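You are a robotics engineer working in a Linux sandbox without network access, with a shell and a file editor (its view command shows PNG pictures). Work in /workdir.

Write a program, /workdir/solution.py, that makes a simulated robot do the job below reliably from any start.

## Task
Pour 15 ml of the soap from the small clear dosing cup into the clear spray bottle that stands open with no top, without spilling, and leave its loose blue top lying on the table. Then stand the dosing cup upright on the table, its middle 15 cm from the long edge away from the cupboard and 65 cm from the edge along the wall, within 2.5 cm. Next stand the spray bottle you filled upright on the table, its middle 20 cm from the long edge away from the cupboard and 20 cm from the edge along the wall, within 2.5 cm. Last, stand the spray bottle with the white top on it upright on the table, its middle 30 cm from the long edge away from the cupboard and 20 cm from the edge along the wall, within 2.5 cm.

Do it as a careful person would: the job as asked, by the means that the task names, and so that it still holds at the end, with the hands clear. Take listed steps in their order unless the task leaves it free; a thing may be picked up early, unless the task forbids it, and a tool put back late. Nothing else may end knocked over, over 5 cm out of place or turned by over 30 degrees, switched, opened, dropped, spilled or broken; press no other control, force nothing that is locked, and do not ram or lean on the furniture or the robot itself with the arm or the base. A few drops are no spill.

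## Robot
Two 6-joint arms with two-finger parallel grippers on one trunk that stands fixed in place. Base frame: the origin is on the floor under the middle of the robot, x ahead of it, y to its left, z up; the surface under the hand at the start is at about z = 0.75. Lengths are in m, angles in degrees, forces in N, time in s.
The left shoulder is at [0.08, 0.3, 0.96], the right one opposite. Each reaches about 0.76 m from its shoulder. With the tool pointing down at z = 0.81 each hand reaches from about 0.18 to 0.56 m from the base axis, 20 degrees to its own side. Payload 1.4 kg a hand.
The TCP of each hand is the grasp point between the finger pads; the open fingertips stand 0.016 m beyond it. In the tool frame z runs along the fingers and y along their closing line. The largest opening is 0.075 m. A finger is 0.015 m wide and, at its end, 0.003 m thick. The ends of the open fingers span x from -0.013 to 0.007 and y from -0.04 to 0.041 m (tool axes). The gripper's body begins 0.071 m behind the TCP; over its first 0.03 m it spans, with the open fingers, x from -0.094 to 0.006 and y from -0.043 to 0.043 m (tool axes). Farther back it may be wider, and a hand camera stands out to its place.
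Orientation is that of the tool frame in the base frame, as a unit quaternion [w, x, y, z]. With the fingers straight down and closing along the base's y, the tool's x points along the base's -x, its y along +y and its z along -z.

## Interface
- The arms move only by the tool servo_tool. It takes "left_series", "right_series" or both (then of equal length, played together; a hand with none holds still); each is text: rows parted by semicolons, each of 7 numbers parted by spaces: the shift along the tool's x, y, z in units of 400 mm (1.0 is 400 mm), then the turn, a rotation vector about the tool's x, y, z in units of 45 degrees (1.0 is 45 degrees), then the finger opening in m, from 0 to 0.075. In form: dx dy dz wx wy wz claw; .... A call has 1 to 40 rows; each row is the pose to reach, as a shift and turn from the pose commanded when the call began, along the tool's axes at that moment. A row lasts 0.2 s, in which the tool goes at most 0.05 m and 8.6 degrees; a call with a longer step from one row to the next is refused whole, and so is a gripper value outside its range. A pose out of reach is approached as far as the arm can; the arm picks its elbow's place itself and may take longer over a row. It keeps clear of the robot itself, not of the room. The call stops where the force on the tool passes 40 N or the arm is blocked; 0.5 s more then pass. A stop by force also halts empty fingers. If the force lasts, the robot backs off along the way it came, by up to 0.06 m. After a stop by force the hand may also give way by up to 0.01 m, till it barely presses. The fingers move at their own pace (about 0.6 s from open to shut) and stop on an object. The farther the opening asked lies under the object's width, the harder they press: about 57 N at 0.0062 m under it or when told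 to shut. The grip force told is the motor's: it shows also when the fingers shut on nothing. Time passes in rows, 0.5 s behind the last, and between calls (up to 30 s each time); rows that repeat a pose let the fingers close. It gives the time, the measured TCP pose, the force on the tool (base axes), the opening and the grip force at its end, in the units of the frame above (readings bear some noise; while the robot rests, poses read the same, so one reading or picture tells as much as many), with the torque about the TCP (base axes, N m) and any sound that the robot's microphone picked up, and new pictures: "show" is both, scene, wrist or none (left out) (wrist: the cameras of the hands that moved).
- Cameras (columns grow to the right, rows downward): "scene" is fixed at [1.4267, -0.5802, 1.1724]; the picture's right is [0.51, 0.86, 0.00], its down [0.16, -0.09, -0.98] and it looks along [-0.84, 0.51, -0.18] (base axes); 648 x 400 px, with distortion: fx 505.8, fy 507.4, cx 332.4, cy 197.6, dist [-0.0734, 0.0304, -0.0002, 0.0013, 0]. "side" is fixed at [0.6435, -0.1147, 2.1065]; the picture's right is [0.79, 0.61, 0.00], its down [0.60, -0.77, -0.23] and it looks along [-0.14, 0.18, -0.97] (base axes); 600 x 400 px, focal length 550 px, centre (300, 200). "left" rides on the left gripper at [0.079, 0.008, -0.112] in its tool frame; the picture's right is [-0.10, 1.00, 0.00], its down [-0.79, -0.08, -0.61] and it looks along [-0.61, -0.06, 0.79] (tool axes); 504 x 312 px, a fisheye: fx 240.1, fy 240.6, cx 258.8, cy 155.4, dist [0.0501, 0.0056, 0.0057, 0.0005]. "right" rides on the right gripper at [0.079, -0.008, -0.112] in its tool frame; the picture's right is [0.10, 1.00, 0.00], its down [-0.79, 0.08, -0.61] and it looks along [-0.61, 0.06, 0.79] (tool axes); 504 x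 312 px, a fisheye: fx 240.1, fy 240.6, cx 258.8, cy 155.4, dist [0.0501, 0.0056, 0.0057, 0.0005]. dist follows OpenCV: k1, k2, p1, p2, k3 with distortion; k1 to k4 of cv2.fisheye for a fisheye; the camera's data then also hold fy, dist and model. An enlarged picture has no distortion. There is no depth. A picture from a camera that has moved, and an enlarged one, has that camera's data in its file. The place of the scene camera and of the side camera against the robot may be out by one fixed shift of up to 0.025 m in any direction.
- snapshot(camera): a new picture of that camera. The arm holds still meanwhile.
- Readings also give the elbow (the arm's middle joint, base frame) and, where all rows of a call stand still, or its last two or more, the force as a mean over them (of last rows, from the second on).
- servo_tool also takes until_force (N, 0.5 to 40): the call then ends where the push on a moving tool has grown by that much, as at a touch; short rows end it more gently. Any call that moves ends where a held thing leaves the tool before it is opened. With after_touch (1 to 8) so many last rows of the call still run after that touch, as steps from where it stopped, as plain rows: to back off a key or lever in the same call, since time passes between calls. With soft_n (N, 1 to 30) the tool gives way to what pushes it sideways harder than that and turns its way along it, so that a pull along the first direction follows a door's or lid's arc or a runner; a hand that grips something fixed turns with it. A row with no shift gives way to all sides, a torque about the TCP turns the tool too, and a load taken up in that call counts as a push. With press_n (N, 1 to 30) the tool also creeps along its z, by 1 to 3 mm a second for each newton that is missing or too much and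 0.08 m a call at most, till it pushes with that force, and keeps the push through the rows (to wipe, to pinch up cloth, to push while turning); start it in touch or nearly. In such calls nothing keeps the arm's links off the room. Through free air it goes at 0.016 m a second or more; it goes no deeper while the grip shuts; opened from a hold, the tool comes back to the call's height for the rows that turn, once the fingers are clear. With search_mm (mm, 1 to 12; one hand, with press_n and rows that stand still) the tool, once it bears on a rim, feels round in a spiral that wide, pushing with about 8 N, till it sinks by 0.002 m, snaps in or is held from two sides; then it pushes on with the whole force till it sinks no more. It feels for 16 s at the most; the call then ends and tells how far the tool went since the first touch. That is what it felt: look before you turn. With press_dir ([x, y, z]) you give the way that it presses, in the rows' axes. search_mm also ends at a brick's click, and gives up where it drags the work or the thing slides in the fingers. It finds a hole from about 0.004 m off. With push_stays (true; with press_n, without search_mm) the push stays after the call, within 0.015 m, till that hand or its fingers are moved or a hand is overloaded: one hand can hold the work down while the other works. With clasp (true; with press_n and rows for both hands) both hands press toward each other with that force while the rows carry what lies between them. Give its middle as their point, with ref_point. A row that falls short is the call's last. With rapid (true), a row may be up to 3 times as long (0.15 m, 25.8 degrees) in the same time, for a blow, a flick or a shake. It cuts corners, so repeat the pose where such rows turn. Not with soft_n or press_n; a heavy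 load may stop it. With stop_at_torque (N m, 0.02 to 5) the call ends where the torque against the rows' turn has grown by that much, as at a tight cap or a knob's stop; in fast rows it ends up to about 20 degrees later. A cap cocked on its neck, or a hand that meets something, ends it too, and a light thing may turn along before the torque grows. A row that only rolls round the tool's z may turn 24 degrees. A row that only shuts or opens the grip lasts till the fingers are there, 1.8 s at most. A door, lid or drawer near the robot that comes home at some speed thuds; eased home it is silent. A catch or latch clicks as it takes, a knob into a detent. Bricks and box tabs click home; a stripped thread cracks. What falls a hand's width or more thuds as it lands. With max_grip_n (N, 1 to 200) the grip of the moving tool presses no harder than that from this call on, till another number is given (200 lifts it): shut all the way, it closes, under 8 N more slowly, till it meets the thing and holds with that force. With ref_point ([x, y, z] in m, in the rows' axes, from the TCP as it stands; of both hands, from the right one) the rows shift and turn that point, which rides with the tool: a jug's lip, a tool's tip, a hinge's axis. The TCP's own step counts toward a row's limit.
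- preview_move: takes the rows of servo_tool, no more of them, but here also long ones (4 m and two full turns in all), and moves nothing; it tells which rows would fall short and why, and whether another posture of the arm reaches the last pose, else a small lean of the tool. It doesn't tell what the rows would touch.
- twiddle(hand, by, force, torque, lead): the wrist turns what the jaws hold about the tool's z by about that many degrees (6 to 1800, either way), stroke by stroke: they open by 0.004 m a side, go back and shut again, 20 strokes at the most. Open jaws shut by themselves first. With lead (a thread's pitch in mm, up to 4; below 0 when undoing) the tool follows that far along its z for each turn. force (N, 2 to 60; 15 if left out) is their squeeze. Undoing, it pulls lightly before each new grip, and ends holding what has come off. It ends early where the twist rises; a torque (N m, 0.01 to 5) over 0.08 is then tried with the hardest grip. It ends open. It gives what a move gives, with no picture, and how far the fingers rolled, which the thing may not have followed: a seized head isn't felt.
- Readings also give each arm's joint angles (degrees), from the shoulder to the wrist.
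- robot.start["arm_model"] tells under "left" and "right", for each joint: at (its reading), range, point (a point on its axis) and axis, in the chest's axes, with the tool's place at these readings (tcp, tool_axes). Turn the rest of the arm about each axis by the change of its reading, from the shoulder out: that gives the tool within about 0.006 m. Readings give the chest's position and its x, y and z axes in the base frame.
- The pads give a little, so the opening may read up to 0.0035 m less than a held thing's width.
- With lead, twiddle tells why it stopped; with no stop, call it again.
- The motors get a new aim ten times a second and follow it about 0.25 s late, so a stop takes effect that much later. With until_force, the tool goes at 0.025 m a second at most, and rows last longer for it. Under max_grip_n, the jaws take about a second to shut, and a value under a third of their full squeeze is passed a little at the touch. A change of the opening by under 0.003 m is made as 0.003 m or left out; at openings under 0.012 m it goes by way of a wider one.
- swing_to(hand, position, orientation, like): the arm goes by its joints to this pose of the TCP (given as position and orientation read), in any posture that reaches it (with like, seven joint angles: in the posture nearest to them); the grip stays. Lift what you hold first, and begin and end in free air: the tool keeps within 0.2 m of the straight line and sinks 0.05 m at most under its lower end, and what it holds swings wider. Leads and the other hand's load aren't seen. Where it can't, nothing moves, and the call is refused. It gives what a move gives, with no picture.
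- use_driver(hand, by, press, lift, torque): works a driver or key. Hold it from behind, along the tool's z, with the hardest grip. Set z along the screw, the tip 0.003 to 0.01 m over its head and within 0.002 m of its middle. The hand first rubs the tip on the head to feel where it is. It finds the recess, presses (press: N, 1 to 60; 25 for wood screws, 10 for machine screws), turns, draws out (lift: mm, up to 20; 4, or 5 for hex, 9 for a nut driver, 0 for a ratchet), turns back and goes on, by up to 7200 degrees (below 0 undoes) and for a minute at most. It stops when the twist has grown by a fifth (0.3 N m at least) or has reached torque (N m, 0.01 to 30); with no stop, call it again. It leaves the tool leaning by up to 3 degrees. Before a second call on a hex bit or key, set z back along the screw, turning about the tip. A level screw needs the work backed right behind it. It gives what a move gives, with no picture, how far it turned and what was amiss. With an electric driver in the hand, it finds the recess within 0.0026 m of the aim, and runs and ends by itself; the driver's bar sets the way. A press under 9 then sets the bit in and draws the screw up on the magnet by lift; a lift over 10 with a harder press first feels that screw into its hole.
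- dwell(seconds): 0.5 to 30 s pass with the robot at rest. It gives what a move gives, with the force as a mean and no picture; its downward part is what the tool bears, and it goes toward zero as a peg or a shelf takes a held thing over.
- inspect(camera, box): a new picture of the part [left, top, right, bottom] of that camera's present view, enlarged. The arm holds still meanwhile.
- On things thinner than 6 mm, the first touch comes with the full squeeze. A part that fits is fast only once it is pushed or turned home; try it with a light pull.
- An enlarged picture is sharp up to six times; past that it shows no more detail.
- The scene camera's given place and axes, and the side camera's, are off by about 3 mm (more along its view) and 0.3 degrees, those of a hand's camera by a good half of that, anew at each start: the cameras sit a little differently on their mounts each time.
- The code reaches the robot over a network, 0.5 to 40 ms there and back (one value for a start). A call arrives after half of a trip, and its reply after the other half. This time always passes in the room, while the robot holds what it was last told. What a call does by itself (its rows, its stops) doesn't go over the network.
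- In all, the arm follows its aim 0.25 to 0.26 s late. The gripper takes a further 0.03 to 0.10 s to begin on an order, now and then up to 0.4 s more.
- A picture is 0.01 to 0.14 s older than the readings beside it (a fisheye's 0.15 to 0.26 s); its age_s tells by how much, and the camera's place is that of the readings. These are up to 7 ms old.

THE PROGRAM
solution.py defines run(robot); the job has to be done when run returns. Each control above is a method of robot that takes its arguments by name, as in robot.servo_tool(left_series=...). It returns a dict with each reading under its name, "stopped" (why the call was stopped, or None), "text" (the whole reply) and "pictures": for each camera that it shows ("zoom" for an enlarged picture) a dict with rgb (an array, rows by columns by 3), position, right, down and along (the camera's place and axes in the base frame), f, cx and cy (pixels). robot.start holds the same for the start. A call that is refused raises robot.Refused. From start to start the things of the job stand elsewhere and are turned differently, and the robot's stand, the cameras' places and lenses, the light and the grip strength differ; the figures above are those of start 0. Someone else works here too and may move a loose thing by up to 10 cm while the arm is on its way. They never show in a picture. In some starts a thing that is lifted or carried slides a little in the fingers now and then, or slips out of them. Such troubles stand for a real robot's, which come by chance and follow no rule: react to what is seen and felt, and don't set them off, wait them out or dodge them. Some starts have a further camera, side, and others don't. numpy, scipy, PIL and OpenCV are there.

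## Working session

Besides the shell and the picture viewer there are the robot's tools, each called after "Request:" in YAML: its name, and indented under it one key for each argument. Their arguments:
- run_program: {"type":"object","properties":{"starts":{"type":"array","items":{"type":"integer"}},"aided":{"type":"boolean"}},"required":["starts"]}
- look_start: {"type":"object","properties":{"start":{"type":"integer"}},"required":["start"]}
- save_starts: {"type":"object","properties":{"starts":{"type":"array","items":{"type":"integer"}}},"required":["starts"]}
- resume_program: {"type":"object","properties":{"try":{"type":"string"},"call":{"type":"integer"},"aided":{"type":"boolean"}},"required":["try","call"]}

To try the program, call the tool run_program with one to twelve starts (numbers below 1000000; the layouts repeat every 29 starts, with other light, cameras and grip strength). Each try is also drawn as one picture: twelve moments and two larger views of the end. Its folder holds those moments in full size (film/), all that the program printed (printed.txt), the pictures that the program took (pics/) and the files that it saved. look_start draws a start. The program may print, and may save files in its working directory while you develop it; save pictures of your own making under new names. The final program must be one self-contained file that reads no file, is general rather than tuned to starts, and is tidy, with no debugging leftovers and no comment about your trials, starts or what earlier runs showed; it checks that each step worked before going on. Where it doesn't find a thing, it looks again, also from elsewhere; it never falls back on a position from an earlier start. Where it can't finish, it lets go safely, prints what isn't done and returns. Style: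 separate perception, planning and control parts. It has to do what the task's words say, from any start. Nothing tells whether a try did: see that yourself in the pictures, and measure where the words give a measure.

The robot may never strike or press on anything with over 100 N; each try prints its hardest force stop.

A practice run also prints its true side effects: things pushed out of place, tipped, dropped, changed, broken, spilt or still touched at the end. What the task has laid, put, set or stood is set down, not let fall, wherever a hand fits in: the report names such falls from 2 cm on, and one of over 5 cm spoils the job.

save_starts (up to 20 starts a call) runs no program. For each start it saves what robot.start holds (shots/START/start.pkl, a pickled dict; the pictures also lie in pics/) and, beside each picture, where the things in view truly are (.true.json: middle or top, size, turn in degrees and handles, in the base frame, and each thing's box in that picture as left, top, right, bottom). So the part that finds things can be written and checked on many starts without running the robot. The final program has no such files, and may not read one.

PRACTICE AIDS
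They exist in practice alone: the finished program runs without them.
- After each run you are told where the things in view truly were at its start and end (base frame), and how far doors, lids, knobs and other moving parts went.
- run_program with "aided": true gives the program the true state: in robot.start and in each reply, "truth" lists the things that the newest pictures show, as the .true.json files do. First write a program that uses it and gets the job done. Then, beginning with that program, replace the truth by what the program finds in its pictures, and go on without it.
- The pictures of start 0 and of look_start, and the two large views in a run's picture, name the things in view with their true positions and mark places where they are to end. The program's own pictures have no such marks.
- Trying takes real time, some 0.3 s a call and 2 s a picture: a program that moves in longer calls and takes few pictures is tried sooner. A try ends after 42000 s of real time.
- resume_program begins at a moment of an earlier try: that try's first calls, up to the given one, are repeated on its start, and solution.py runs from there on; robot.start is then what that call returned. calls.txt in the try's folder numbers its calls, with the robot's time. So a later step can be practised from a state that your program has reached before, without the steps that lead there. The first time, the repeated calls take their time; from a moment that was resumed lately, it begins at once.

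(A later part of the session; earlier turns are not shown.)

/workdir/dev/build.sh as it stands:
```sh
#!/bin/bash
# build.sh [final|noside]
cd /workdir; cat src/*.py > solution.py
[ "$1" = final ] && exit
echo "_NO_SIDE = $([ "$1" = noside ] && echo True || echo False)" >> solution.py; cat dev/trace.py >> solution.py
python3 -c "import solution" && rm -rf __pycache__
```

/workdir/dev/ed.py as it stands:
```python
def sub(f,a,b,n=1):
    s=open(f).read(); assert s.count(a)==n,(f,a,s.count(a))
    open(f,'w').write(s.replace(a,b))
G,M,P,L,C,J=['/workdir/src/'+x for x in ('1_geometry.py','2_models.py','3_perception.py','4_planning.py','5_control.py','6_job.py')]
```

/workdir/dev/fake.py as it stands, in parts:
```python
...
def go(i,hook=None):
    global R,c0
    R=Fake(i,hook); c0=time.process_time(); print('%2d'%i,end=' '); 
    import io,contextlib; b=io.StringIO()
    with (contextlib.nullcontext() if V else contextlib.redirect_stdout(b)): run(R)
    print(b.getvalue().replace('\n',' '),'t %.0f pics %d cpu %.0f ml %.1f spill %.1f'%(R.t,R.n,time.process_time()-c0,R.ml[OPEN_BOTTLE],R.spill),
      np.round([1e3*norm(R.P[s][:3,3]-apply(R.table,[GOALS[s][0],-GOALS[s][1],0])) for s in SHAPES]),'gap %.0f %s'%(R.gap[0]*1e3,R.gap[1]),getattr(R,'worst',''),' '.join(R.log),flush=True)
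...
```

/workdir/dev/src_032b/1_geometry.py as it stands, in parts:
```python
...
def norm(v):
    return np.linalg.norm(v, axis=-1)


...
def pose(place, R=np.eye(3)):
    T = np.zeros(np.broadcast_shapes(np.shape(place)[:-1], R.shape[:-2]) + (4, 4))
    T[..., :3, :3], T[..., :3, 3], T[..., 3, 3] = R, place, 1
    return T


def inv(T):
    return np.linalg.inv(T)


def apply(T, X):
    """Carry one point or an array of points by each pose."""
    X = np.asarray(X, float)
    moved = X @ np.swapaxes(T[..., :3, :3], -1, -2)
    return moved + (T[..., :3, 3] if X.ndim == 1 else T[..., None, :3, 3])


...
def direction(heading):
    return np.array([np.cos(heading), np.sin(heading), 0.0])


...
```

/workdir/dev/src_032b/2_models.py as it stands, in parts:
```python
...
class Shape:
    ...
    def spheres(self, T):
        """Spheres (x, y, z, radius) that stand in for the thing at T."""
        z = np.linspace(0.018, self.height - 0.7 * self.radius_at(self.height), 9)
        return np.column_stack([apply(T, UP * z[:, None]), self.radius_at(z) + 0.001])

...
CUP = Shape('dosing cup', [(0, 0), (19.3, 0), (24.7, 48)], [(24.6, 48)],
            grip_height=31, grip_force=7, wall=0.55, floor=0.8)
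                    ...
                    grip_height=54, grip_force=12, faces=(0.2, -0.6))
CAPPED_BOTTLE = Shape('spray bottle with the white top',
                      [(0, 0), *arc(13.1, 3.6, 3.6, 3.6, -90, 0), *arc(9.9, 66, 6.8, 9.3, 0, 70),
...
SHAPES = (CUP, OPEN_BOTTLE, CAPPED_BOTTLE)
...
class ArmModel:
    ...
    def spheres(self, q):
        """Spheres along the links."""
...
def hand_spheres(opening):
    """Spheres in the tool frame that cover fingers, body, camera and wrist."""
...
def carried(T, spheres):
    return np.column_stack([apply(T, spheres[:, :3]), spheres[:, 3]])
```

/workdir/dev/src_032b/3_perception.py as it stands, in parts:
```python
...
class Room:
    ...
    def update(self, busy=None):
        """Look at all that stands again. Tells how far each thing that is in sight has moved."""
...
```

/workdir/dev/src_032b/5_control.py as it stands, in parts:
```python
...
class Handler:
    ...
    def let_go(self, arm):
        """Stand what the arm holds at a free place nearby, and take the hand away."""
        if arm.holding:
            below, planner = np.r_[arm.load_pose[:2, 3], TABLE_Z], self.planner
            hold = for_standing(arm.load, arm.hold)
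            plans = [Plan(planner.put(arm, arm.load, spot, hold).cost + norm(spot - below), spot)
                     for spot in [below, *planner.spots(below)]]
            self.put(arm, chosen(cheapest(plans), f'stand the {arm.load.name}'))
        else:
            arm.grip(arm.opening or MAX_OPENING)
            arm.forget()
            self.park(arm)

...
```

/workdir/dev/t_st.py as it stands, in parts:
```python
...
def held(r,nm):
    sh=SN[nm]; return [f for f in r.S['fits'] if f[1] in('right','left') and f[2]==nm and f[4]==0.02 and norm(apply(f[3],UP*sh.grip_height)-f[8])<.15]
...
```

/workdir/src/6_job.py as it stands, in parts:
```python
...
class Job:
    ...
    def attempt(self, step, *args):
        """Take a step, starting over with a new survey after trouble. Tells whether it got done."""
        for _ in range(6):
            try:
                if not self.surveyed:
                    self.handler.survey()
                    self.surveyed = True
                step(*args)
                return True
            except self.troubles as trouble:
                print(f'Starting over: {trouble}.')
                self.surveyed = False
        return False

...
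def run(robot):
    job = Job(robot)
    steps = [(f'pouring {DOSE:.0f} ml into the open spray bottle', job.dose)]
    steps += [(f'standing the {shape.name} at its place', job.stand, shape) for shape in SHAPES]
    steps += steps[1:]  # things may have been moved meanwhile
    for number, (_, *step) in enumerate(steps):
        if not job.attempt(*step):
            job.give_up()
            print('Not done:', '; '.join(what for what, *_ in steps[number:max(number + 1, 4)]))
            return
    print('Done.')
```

```bash
cd /workdir/dev && cat > t_move.py <<'E'
"""someone moves a thing while a hand is on its way: t_move.py seeds..."""
import fake; from fake import *
def make(seed):
    rng=np.random.default_rng(seed); sh=SHAPES[rng.integers(3)]; dist=rng.uniform(.06,.25); st={'done':False,'armed':False}
    t0=rng.choice([0,0,25,70]) if sh is not CUP else 0
    def hook(s):
        if st['done'] or s.t<t0 or any(h[0] is sh for h in s.held.values()): return
        d=min(norm(T[:3,3]-apply(s.P[sh],sh.middle)) for T in s.read.values())
        if d>dist: st['armed']=True
        if d<dist and st['armed']:
            for _ in range(100):
                p=s.P[sh][:3,3]+rng.uniform(.03,.1)*direction(rng.uniform(0,7))
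                O=sh.spheres(pose(p)); H=np.vstack([carried(T,hand_spheres(s.w[a])) for a,T in s.read.items()]+[o.spheres(P) for o,P in s.P.items() if o is not sh])
                if (cdist(H[:,:3],O[:,:3])-O[:,3]-H[:,3:]).min()>.02 and apply(inv(s.table),p)[0]>.04 and cdist([p],s.clutter).min()>.05:
                    print('[moved %s by %.0f at t%.0f d%.0f]'%(sh.name[:4],1e3*norm(p-s.P[sh][:3,3]),s.t,d*1e3)); s.P[sh]=pose(p); break
            st['done']=True
    return hook
a=[int(a) for a in sys.argv[1:] if a!='-v']
for seed in (range(*a) if len(a)==2 else a): print('seed',seed,end=' '); go(seed%29,make(seed))
E
(python3 t_move.py 0 40 > /tmp/m1.txt 2>&1 &  python3 t_move.py 40 80 > /tmp/m2.txt 2>&1; wait); cat /tmp/m1.txt /tmp/m2.txt | sed 's/The cup has given [0-9.]* ml, and the bottle shows [0-9.]* ml.//; s/spray bottle with the white top/slim/g; s/Starting over/SO/g; s/open spray bottle/bot/g; s/pics.*ml / /; s/ [a-z]* z0//g' | cut -c1-230
```

```text
seed 0  0 [moved spra by 33 at t34 d111]  Done.  t 124  13.6 spill 0.0 [0. 0. 0.] gap 6 spra t117 (0.91, 'carry the slim')
seed 1  1 [moved open by 40 at t78 d233]  Done.  t 131  13.6 spill 0.0 [1. 0. 1.] gap 6 open t100 (0.79, 'carry the slim')
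seed 2  2  [moved spra by 87 at t87 d112] Done.  t 126  13.6 spill 0.0 [0. 0. 0.] gap 6 table t66 (1.06, 'carry the slim')
seed 3  3  [moved spra by 37 at t85 d101] Done.  t 126  13.6 spill 0.0 [0. 0. 0.] gap 5 spra t86 (1.18, 'carry the slim')
seed 4  4  [moved spra by 73 at t87 d148] Done.  t 127  13.6 spill 0.0 [1. 0. 0.] gap -4 spra t88 (0.44, 'move the slim')
seed 5  5  [moved spra by 66 at t86 d206] SO: a thing has been moved. Done.  t 151  13.6 spill 0.0 [0. 0. 0.] gap 6 spra t144 (1.02, 'carry the slim')
seed 6  6 [moved open by 56 at t25 d124] SO: the bot is not where it was.  Done.  t 181  13.6 spill 0.0 [1. 0. 0.] gap 5 table t48 (0.89, 'carry the slim')
seed 7  7  [moved spra by 84 at t77 d228] SO: a thing has been moved. Done.  t 135  13.6 spill 0.0 [1. 0. 0.] gap 6 spra t129 (0.75, 'move the slim')
seed 8  8 [moved spra by 52 at t15 d241] SO: a thing has been moved.  Done.  t 143  13.6 spill 0.0 [1. 0. 0.] gap 6 spra t136 (0.95, 'carry the slim')
seed 9  9  [moved open by 72 at t78 d114] SO: the bot is not clearly seen. Done.  t 152  13.6 spill 0.0 [1. 0. 1.] gap 6 open t117 (0.8, 'carry the slim')
seed 10 10  [moved spra by 88 at t86 d96] Done.  t 125  13.6 spill 0.0 [1. 0. 0.] gap 6 open t78 (0.89, 'carry the slim')
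seed 11 11 [moved dosi by 72 at t17 d146] SO: the dosing cup is not clearly seen.  Done.  t 149  13.6 spill 0.0 [1. 0. 0.] gap 6 open t104 (0.9, 'carry the slim')
seed 12 12 [moved open by 43 at t13 d232] SO: a thing has been moved.  Done.  t 136  13.6 spill 0.0 [1. 0. 1.] gap 6 open t106 (0.8, 'carry the slim')
seed 13 13  [moved spra by 87 at t90 d210] Done.  t 162  13.6 spill 0.0 [1. 0. 0.] gap 6 spra t141 (0.87, 'carry the slim')
seed 14 14 [moved dosi by 79 at t16 d120] SO: the dosing cup is not clearly seen.  Done.  t 150  13.6 spill 0.0 [1. 0. 1.] gap 6 table t88 (0.79, 'carry the slim')
seed 15 15  [moved spra by 70 at t86 d215] Done.  t 126  13.7 spill 0.0 [0. 0. 0.] gap 6 spra t120 (0.86, 'carry the slim')
seed 16 16 [moved open by 37 at t26 d132] SO: the bot is not where it was.  Done.  t 173  13.6 spill 0.0 [1. 0. 0.] gap 6 spra t166 (0.88, 'carry the slim')
seed 17 17  [moved spra by 60 at t92 d89] Done.  t 131  13.6 spill 0.0 [1. 0. 1.] gap 6 table t69 (0.88, 'carry the slim')
seed 18 18 [moved spra by 50 at t25 d180]  Done.  t 126  13.6 spill 0.0 [1. 0. 0.] gap 6 open t95 (1.01, 'carry the slim')
seed 19 19 [moved open by 49 at t12 d228] SO: a thing has been moved.  Done.  t 138  13.6 spill 0.0 [1. 0. 0.] gap 6 open t106 (0.89, 'carry the slim')
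seed 20 20  [moved spra by 39 at t90 d143] Done.  t 133  13.6 spill 0.0 [1. 0. 0.] gap 6 open t98 (0.92, 'carry the slim')
seed 21 21 [moved dosi by 80 at t15 d172] SO: a thing has been moved.  Done.  t 152  13.6 spill 0.0 [1. 0. 0.] gap 6 open t117 (0.96, 'carry the dosing cup')
seed 22 22  [moved spra by 36 at t117 d92] Done.  t 155  13.6 spill 0.0 [0. 0. 0.] gap 6 table t96 (0.75, 'carry the slim')
seed 23 23 [moved dosi by 39 at t13 d179] SO: a thing has been moved.  Done.  t 137  13.6 spill 0.0 [0. 0. 0.] gap 6 open t90 (0.88, 'carry the slim')
seed 24 24 [moved open by 91 at t15 d137]  Done.  t 127  13.6 spill 0.0 [1. 0. 0.] gap 6 open t94 (0.9, 'carry the slim')
seed 25 25  [moved open by 99 at t89 d54] SO: the bot is not where it was. Done.  t 151  13.6 spill 0.0 [1. 0. 0.] gap 6 open t121 (0.8, 'carry the slim')
seed 26 26  [moved spra by 35 at t87 d100] Done.  t 130  13.6 spill 0.0 [0. 0. 0.] gap 5 table t67 (0.74, 'carry the slim')
seed 27 27 [moved dosi by 95 at t16 d107] SO: the dosing cup is not clearly seen.  Done.  t 149  13.6 spill 0.0 [1. 0. 1.] gap 6 open t102 (0.8, 'carry the slim')
seed 28 28  [moved open by 84 at t71 d225] SO: a thing has been moved. Done.  t 134  13.6 spill 0.0 [0. 0. 0.] gap 5 open t101 (0.79, 'carry the slim')
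seed 29  0 [moved spra by 66 at t26 d153]  Done.  t 126  13.6 spill 0.0 [0. 0. 0.] gap 6 open t93 (0.55, 'move the slim')
seed 30  1 [moved dosi by 36 at t17 d133] SO: the dosing cup is not clearly seen.  Done.  t 152  13.6 spill 0.0 [1. 0. 1.] gap 6 open t122 (0.79, 'carry the slim')
seed 31  2  [moved open by 77 at t79 d68] SO: the bot is not clearly seen. Done.  t 146  13.6 spill 0.0 [0. 0. 0.] gap 6 table t66 (0.46, 'pour')
seed 32  3 [moved spra by 56 at t30 d169]  Done.  t 125  13.6 spill 0.0 [0. 0. 0.] gap 6 spra t120 (1.46, 'carry the slim')
seed 33  4  [moved spra by 94 at t87 d168] Done.  t 155  13.6 spill 0.0 [1. 0. 0.] gap 2 open t109 (1.06, 'carry the slim')
seed 34  5 [moved dosi by 47 at t15 d218] SO: a thing has been moved.  Done.  t 179  13.6 spill 0.0 [1. 0. 1.] gap 6 table t112 (0.8, 'carry the slim')
seed 35  6 [moved dosi by 95 at t16 d145] SO: the dosing cup is not clearly seen. SO: there is no clear way to pour. SO: there is no clear way to pour. SO: there is no clear way to pour. SO: there is no clear way to pour. SO: ther
seed 36  7 [moved open by 93 at t27 d128] SO: the bot is not where it was.  Done.  t 189  13.6 spill 0.0 [1. 0. 1.] gap 6 open t154 (0.8, 'carry the slim')
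seed 37  8 [moved dosi by 35 at t15 d181] SO: a thing has been moved.  Done.  t 141  13.6 spill 0.0 [1. 0. 0.] gap 6 spra t134 (0.89, 'carry the slim')
seed 38  9 [moved dosi by 80 at t17 d107] SO: the dosing cup is not clearly seen.  Done.  t 148  13.6 spill 0.0 [1. 0. 1.] gap 6 open t101 (0.8, 'carry the slim')
seed 39 10 [moved spra by 40 at t31 d162]  Done.  t 123  13.6 spill 0.0 [1. 0. 0.] gap 6 open t92 (1.23, 'carry the slim')
seed 40 11 [moved open by 63 at t27 d180] SO: the bot is not where it was.  Done.  t 175  13.6 spill 0.0 [1. 0. 0.] gap -11 open t53 (0.89, 'carry the slim')
seed 41 12  [moved open by 39 at t75 d199] SO: a thing has been moved. Done.  t 138  13.6 spill 0.0 [1. 0. 1.] gap 6 open t92 (0.8, 'carry the slim')
seed 42 13 [moved dosi by 37 at t16 d133] SO: the dosing cup is not clearly seen.  Done.  t 151  13.6 spill 0.0 [0. 0. 0.] gap 5 table t88 (0.88, 'carry the slim')
seed 43 14  [moved open by 31 at t77 d68] SO: the bot is not clearly seen. Done.  t 146  13.6 spill 0.0 [1. 0. 1.] gap 6 open t99 (0.8, 'carry the slim')
seed 44 15  [moved spra by 41 at t88 d105] Done.  t 126  13.7 spill 0.0 [0. 0. 0.] gap 6 spra t120 (1.08, 'carry the slim')
seed 45 16  [moved spra by 83 at t89 d157] Done.  t 157  13.6 spill 0.0 [1. 0. 0.] gap 6 spra t136 (0.87, 'carry the slim')
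seed 46 17  [moved open by 74 at t82 d68] SO: the bot is not clearly seen. Done.  t 151  13.6 spill 0.0 [1. 1. 1.] gap 6 open t104 (0.85, 'carry the slim')
seed 47 18 [moved dosi by 63 at t12 d195] SO: a thing has been moved.  Done.  t 135  13.6 spill 0.0 [1. 0. 0.] gap 6 table t78 (0.8, 'carry the slim')
seed 48 19 [moved dosi by 66 at t13 d171] SO: a thing has been moved.  Done.  t 137  13.6 spill 0.0 [1. 0. 0.] gap 6 spra t131 (0.88, 'carry the slim')
seed 49 20 [moved dosi by 57 at t15 d173] SO: a thing has been moved.  Done.  t 146  13.6 spill 0.0 [1. 0. 0.] gap 6 open t111 (0.9, 'carry the slim')
seed 50 21 [moved spra by 68 at t77 d218]  Done.  t 137  13.6 spill 0.0 [1. 0. 1.] gap 5 open t102 (1.02, 'carry the slim')
seed 51 22 [moved open by 48 at t86 d118]  Done.  t 158  13.6 spill 0.0 [0. 0. 0.] gap 6 table t96 (0.9, 'carry the slim')
seed 52 23 [moved spra by 66 at t31 d167]  Done.  t 128  13.6 spill 0.0 [0. 0. 0.] gap 6 spra t122 (1.06, 'carry the slim')
seed 53 24  [moved spra by 53 at t87 d196] Done.  t 157  13.6 spill 0.0 [1. 0. 0.] gap 6 open t81 (0.93, 'carry the slim')
seed 54 25 [moved dosi by 36 at t17 d157] SO: the dosing cup is not clearly seen.  Done.  t 156  13.6 spill 0.0 [1. 0. 0.] gap 6 open t111 (0.8, 'carry the slim')
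seed 55 26  [moved spra by 45 at t75 d221] SO: a thing has been moved. Done.  t 144  13.6 spill 0.0 [0. 0. 0.] gap 5 table t67 (1.14, 'carry the slim')
seed 56 27  [moved open by 99 at t79 d63] SO: the bot is not where it was. Done.  t 148  13.6 spill 0.0 [1. 0. 1.] gap 6 open t101 (0.8, 'carry the slim')
seed 57 28 [moved dosi by 89 at t13 d146] SO: the dosing cup is not clearly seen.  Done.  t 151  13.6 spill 0.0 [1. 0. 0.] gap 6 open t118 (0.8, 'carry the slim')
seed 58  0 [moved open by 67 at t25 d227] SO: the bot is not where it was.  Done.  t 177  13.6 spill 0.0 [1. 0. 0.] gap 5 table t48 (0.89, 'carry the slim')
seed 59  1  [moved spra by 38 at t87 d214] Done.  t 130  13.6 spill 0.0 [1. 0. 0.] gap 6 spra t125 (1.1, 'carry the slim')
seed 60  2 [moved dosi by 98 at t18 d57] SO: the dosing cup is not where it was.  Done.  t 174  13.6 spill 0.0 [0. 0. 0.] gap 5 table t115 (0.46, 'pour')
seed 61  3 [moved open by 77 at t24 d201] SO: the bot is not where it was.  Done.  t 188  13.6 spill 0.0 [1. 0. 0.] gap -33 open t41 (10.54, 'carry the dosing cup')
seed 62  4  [moved open by 85 at t76 d195] SO: a thing has been moved. Done.  t 137  13.6 spill 0.0 [1. 0. 0.] gap 6 spra t129 (0.89, 'carry the slim')
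seed 63  5 [moved open by 44 at t78 d248]  Done.  t 134  13.6 spill 0.0 [0. 0. 1.] gap 6 open t104 (0.95, 'carry the dosing cup')
seed 64  6  [moved open by 35 at t77 d154] SO: a thing has been moved. Done.  t 138  13.6 spill 0.0 [0. 0. 0.] gap 6 table t68 (0.89, 'carry the slim')
seed 65  7 [moved dosi by 56 at t15 d156] SO: the dosing cup is not clearly seen.  Done.  t 141  13.6 spill 0.0 [1. 0. 1.] gap 6 open t111 (0.79, 'carry the slim')
seed 66  8  [moved spra by 35 at t88 d188] Done.  t 127  13.6 spill 0.0 [1. 0. 0.] gap 6 spra t121 (0.88, 'carry the slim')
seed 67  9  [moved spra by 36 at t106 d74] SO: the slim is not clearly seen. Done.  t 145  13.6 spill 0.0 [1. 0. 0.] gap 6 open t81 (1.0, 'carry the slim')
seed 68 10 [moved open by 77 at t13 d219] SO: a thing has been moved.  Done.  t 160  13.6 spill 0.0 [1. 0. 0.] gap 5 open t129 (0.8, 'carry the slim')
seed 69 11 [moved dosi by 91 at t17 d156] SO: the dosing cup is not clearly seen.  Done.  t 149  13.6 spill 0.0 [1. 0. 0.] gap 6 open t104 (0.9, 'carry the slim')
seed 70 12 [moved open by 53 at t13 d190] SO: a thing has been moved.  Done.  t 161  13.6 spill 0.0 [1. 0. 1.] gap 5 open t42 (0.79, 'carry the slim')
seed 71 13  [moved spra by 83 at t90 d154] Done.  t 133  13.6 spill 0.0 [1. 0. 0.] gap 6 spra t126 (0.82, 'carry the slim')
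seed 72 14  [moved spra by 46 at t105 d58] SO: the slim is not clearly seen. Done.  t 141  13.6 spill 0.0 [1. 0. 1.] gap 6 open t79 (0.82, 'carry the slim')
seed 73 15  [moved spra by 90 at t88 d112] Done.  t 129  13.7 spill 0.0 [0. 0. 0.] gap 6 spra t124 (0.86, 'carry the slim')
seed 74 16 [moved dosi by 77 at t15 d157] SO: the dosing cup is not clearly seen.  Done.  t 147  13.6 spill 0.0 [1. 0. 0.] gap 6 spra t141 (0.88, 'carry the slim')
seed 75 17 [moved open by 76 at t33 d88] SO: the bot is not where it was.  Done.  t 177  13.6 spill 0.0 [1. 0. 1.] gap -24 open t44 (0.8, 'carry the slim')
seed 76 18  [moved open by 78 at t78 d231] SO: a thing has been moved. Done.  t 139  13.6 spill 0.0 [1. 0. 1.] gap 6 table t69 (0.8, 'carry the slim')
seed 77 19 [moved dosi by 47 at t14 d164] SO: the dosing cup is not clearly seen.  Done.  t 171  13.7 spill 0.0 [1. 0. 0.] gap 6 open t46 (0.42, 'move the slim')
seed 78 20 [moved spra by 66 at t20 d233]  Done.  t 161  13.6 spill 0.0 [1. 0. 0.] gap 6 spra t154 (0.91, 'carry the slim')
seed 79 21 [moved dosi by 95 at t17 d71] SO: the dosing cup is not clearly seen.  Done.  t 159  13.6 spill 0.0 [1. 0. 0.] gap 6 open t125 (0.88, 'carry the dosing cup')
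```

```bash
cd /workdir/dev && python3 - <<'E'
from ed import *
sub(C,"""        if arm.holding:
            below, planner =""","""        if arm.holding:
            self.room.update(arm)
            below, planner =""")
E
cd .. && dev/build.sh && cd dev && for s in 40 61 75 35; do python3 t_move.py -v $s 2>&1 | cut -c1-200 | awk 'NR<=16 || /pics/'; done
```

```text
seed 40 11    10.8 plan pour 0.02 cpu 1.0
   24.6 plan pour 0.01 cpu 1.1
   24.6 plan carry the dosing cup 0.39 cpu 1.8
[moved open by 63 at t27 d180]
Starting over: the open spray bottle is not where it was.
   43.2 plan stand the dosing cup 0.13 cpu 2.7
   43.2 plan stand the dosing cup 0.03 cpu 2.7
   43.2 plan carry the dosing cup 0.12 cpu 2.9
   61.1 plan pour 0.04 cpu 4.0
   73.9 plan pour 0.01 cpu 4.2
   73.9 plan carry the dosing cup 0.41 cpu 4.8
  110.2 plan stand the dosing cup 0.00 cpu 5.1
  110.2 plan carry the dosing cup 0.50 cpu 5.9
The cup has given 12.4 ml, and the bottle shows 13.6 ml.
  130.7 plan move the open spray bottle 0.09 cpu 6.4
  141.3 plan stand the open spray bottle 0.04 cpu 6.6
 t 182 pics 271 cpu 7 ml 13.6 spill 0.0 [1. 0. 0.] gap 6 open t137 (0.89, 'carry the spray bottle with the white top') dosi z0 dosi z0 open z0 spra z0
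seed 61  3    10.8 plan pour 0.10 cpu 0.7
   22.2 plan pour 0.01 cpu 0.8
   22.2 plan carry the dosing cup 0.01 cpu 0.8
[moved open by 77 at t24 d201]
Starting over: the open spray bottle is not where it was.
   38.6 plan stand the dosing cup 0.07 cpu 1.8
   38.6 plan stand the dosing cup 0.00 cpu 1.9
   38.6 plan carry the dosing cup 0.04 cpu 1.9
   58.1 plan pour 0.01 cpu 3.0
   69.5 plan pour 0.00 cpu 3.2
   69.5 plan carry the dosing cup 0.30 cpu 3.6
  105.0 plan stand the dosing cup 0.00 cpu 3.9
  105.0 plan carry the dosing cup 0.33 cpu 4.2
The cup has given 12.4 ml, and the bottle shows 13.6 ml.
  126.4 plan move the open spray bottle 0.05 cpu 4.8
  137.4 plan stand the open spray bottle 0.02 cpu 4.9
 t 183 pics 272 cpu 6 ml 13.6 spill 0.0 [1. 0. 0.] gap 6 open t149 (0.8, 'carry the spray bottle with the white top') dosi z0 dosi z0 open z0 spra z0
seed 75 17    10.8 plan pour 0.23 cpu 0.6
   23.4 plan pour 0.13 cpu 0.8
   23.4 plan carry the dosing cup 0.07 cpu 0.8
[moved open by 76 at t33 d88]
Starting over: the open spray bottle is not where it was.
   41.4 plan stand the dosing cup 0.06 cpu 1.8
   41.4 plan stand the dosing cup 0.00 cpu 1.8
   41.4 plan carry the dosing cup 0.00 cpu 1.9
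   58.6 plan pour 0.07 cpu 3.0
   71.2 plan pour 0.03 cpu 3.1
   71.2 plan carry the dosing cup 0.20 cpu 3.3
  107.5 plan stand the dosing cup 0.04 cpu 3.6
  107.5 plan carry the dosing cup 0.07 cpu 3.8
The cup has given 12.4 ml, and the bottle shows 13.6 ml.
  121.1 plan move the open spray bottle 0.06 cpu 4.2
  134.3 plan stand the open spray bottle 0.03 cpu 4.3
 t 177 pics 258 cpu 5 ml 13.6 spill 0.0 [1. 0. 1.] gap 6 open t130 (0.8, 'carry the spray bottle with the white top') dosi z0 dosi z0 open z0 spra z0
seed 35  6    10.8 plan pour 0.09 cpu 0.4
[moved dosi by 95 at t16 d145]
Starting over: the dosing cup is not clearly seen.
   31.3 plan pour inf cpu 31.2
Starting over: there is no clear way to pour.
   35.7 plan pour inf cpu 58.4
Starting over: there is no clear way to pour.
   40.1 plan pour inf cpu 86.2
Starting over: there is no clear way to pour.
   44.5 plan pour inf cpu 113.4
Starting over: there is no clear way to pour.
   48.9 plan pour inf cpu 138.7
Starting over: there is no clear way to pour.
Not done: pouring 15 ml into the open spray bottle; standing the dosing cup at its place; standing the open spray bottle at its place; standing the spray bottle with the white top at its place
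 t 53 pics 181 cpu 139 ml 0.0 spill 0.0 [368. 284. 133.] gap 41 open t18 (inf, 'pour') 
```

```bash
cd /workdir/dev && cat > /tmp/t35.py <<'E'
import sys; sys.path.insert(0,'.'); sys.argv=['x','0','0']
exec(open('t_move.py').read())
h=make(35)
def hook(s):
    b=s.P[CUP][:3,3].copy(); h(s)
    if norm(b-s.P[CUP][:3,3])>.01: sys.stderr.write('%s -> %s %s\n'%(b,s.P[CUP][:3,3],s.M['right'].points[0])); raise SystemExit
go(6,hook)
E
python3 /tmp/t35.py
```

```text
 6 [ 0.69 -0.05  0.75] -> [ 0.77 -0.02  0.75] [ 0.06 -0.3   0.92]
```

```bash
cd /workdir && dev/build.sh final && cp -r src dev/src_034 && python3 -c "import solution" && rm -rf __pycache__ && wc solution.py && awk 'length>120' solution.py | wc -l && grep -n -i -E "truth|open\(|pickle|debug|start [0-9]|trial|run 0" solution.py; python3 -m pyflakes solution.py 2>/dev/null; md5sum solution.py
```

```text
 1547  9115 75161 solution.py
0
b5e0e52ccf9d4affc079a56bd02fc3c7  solution.py
```

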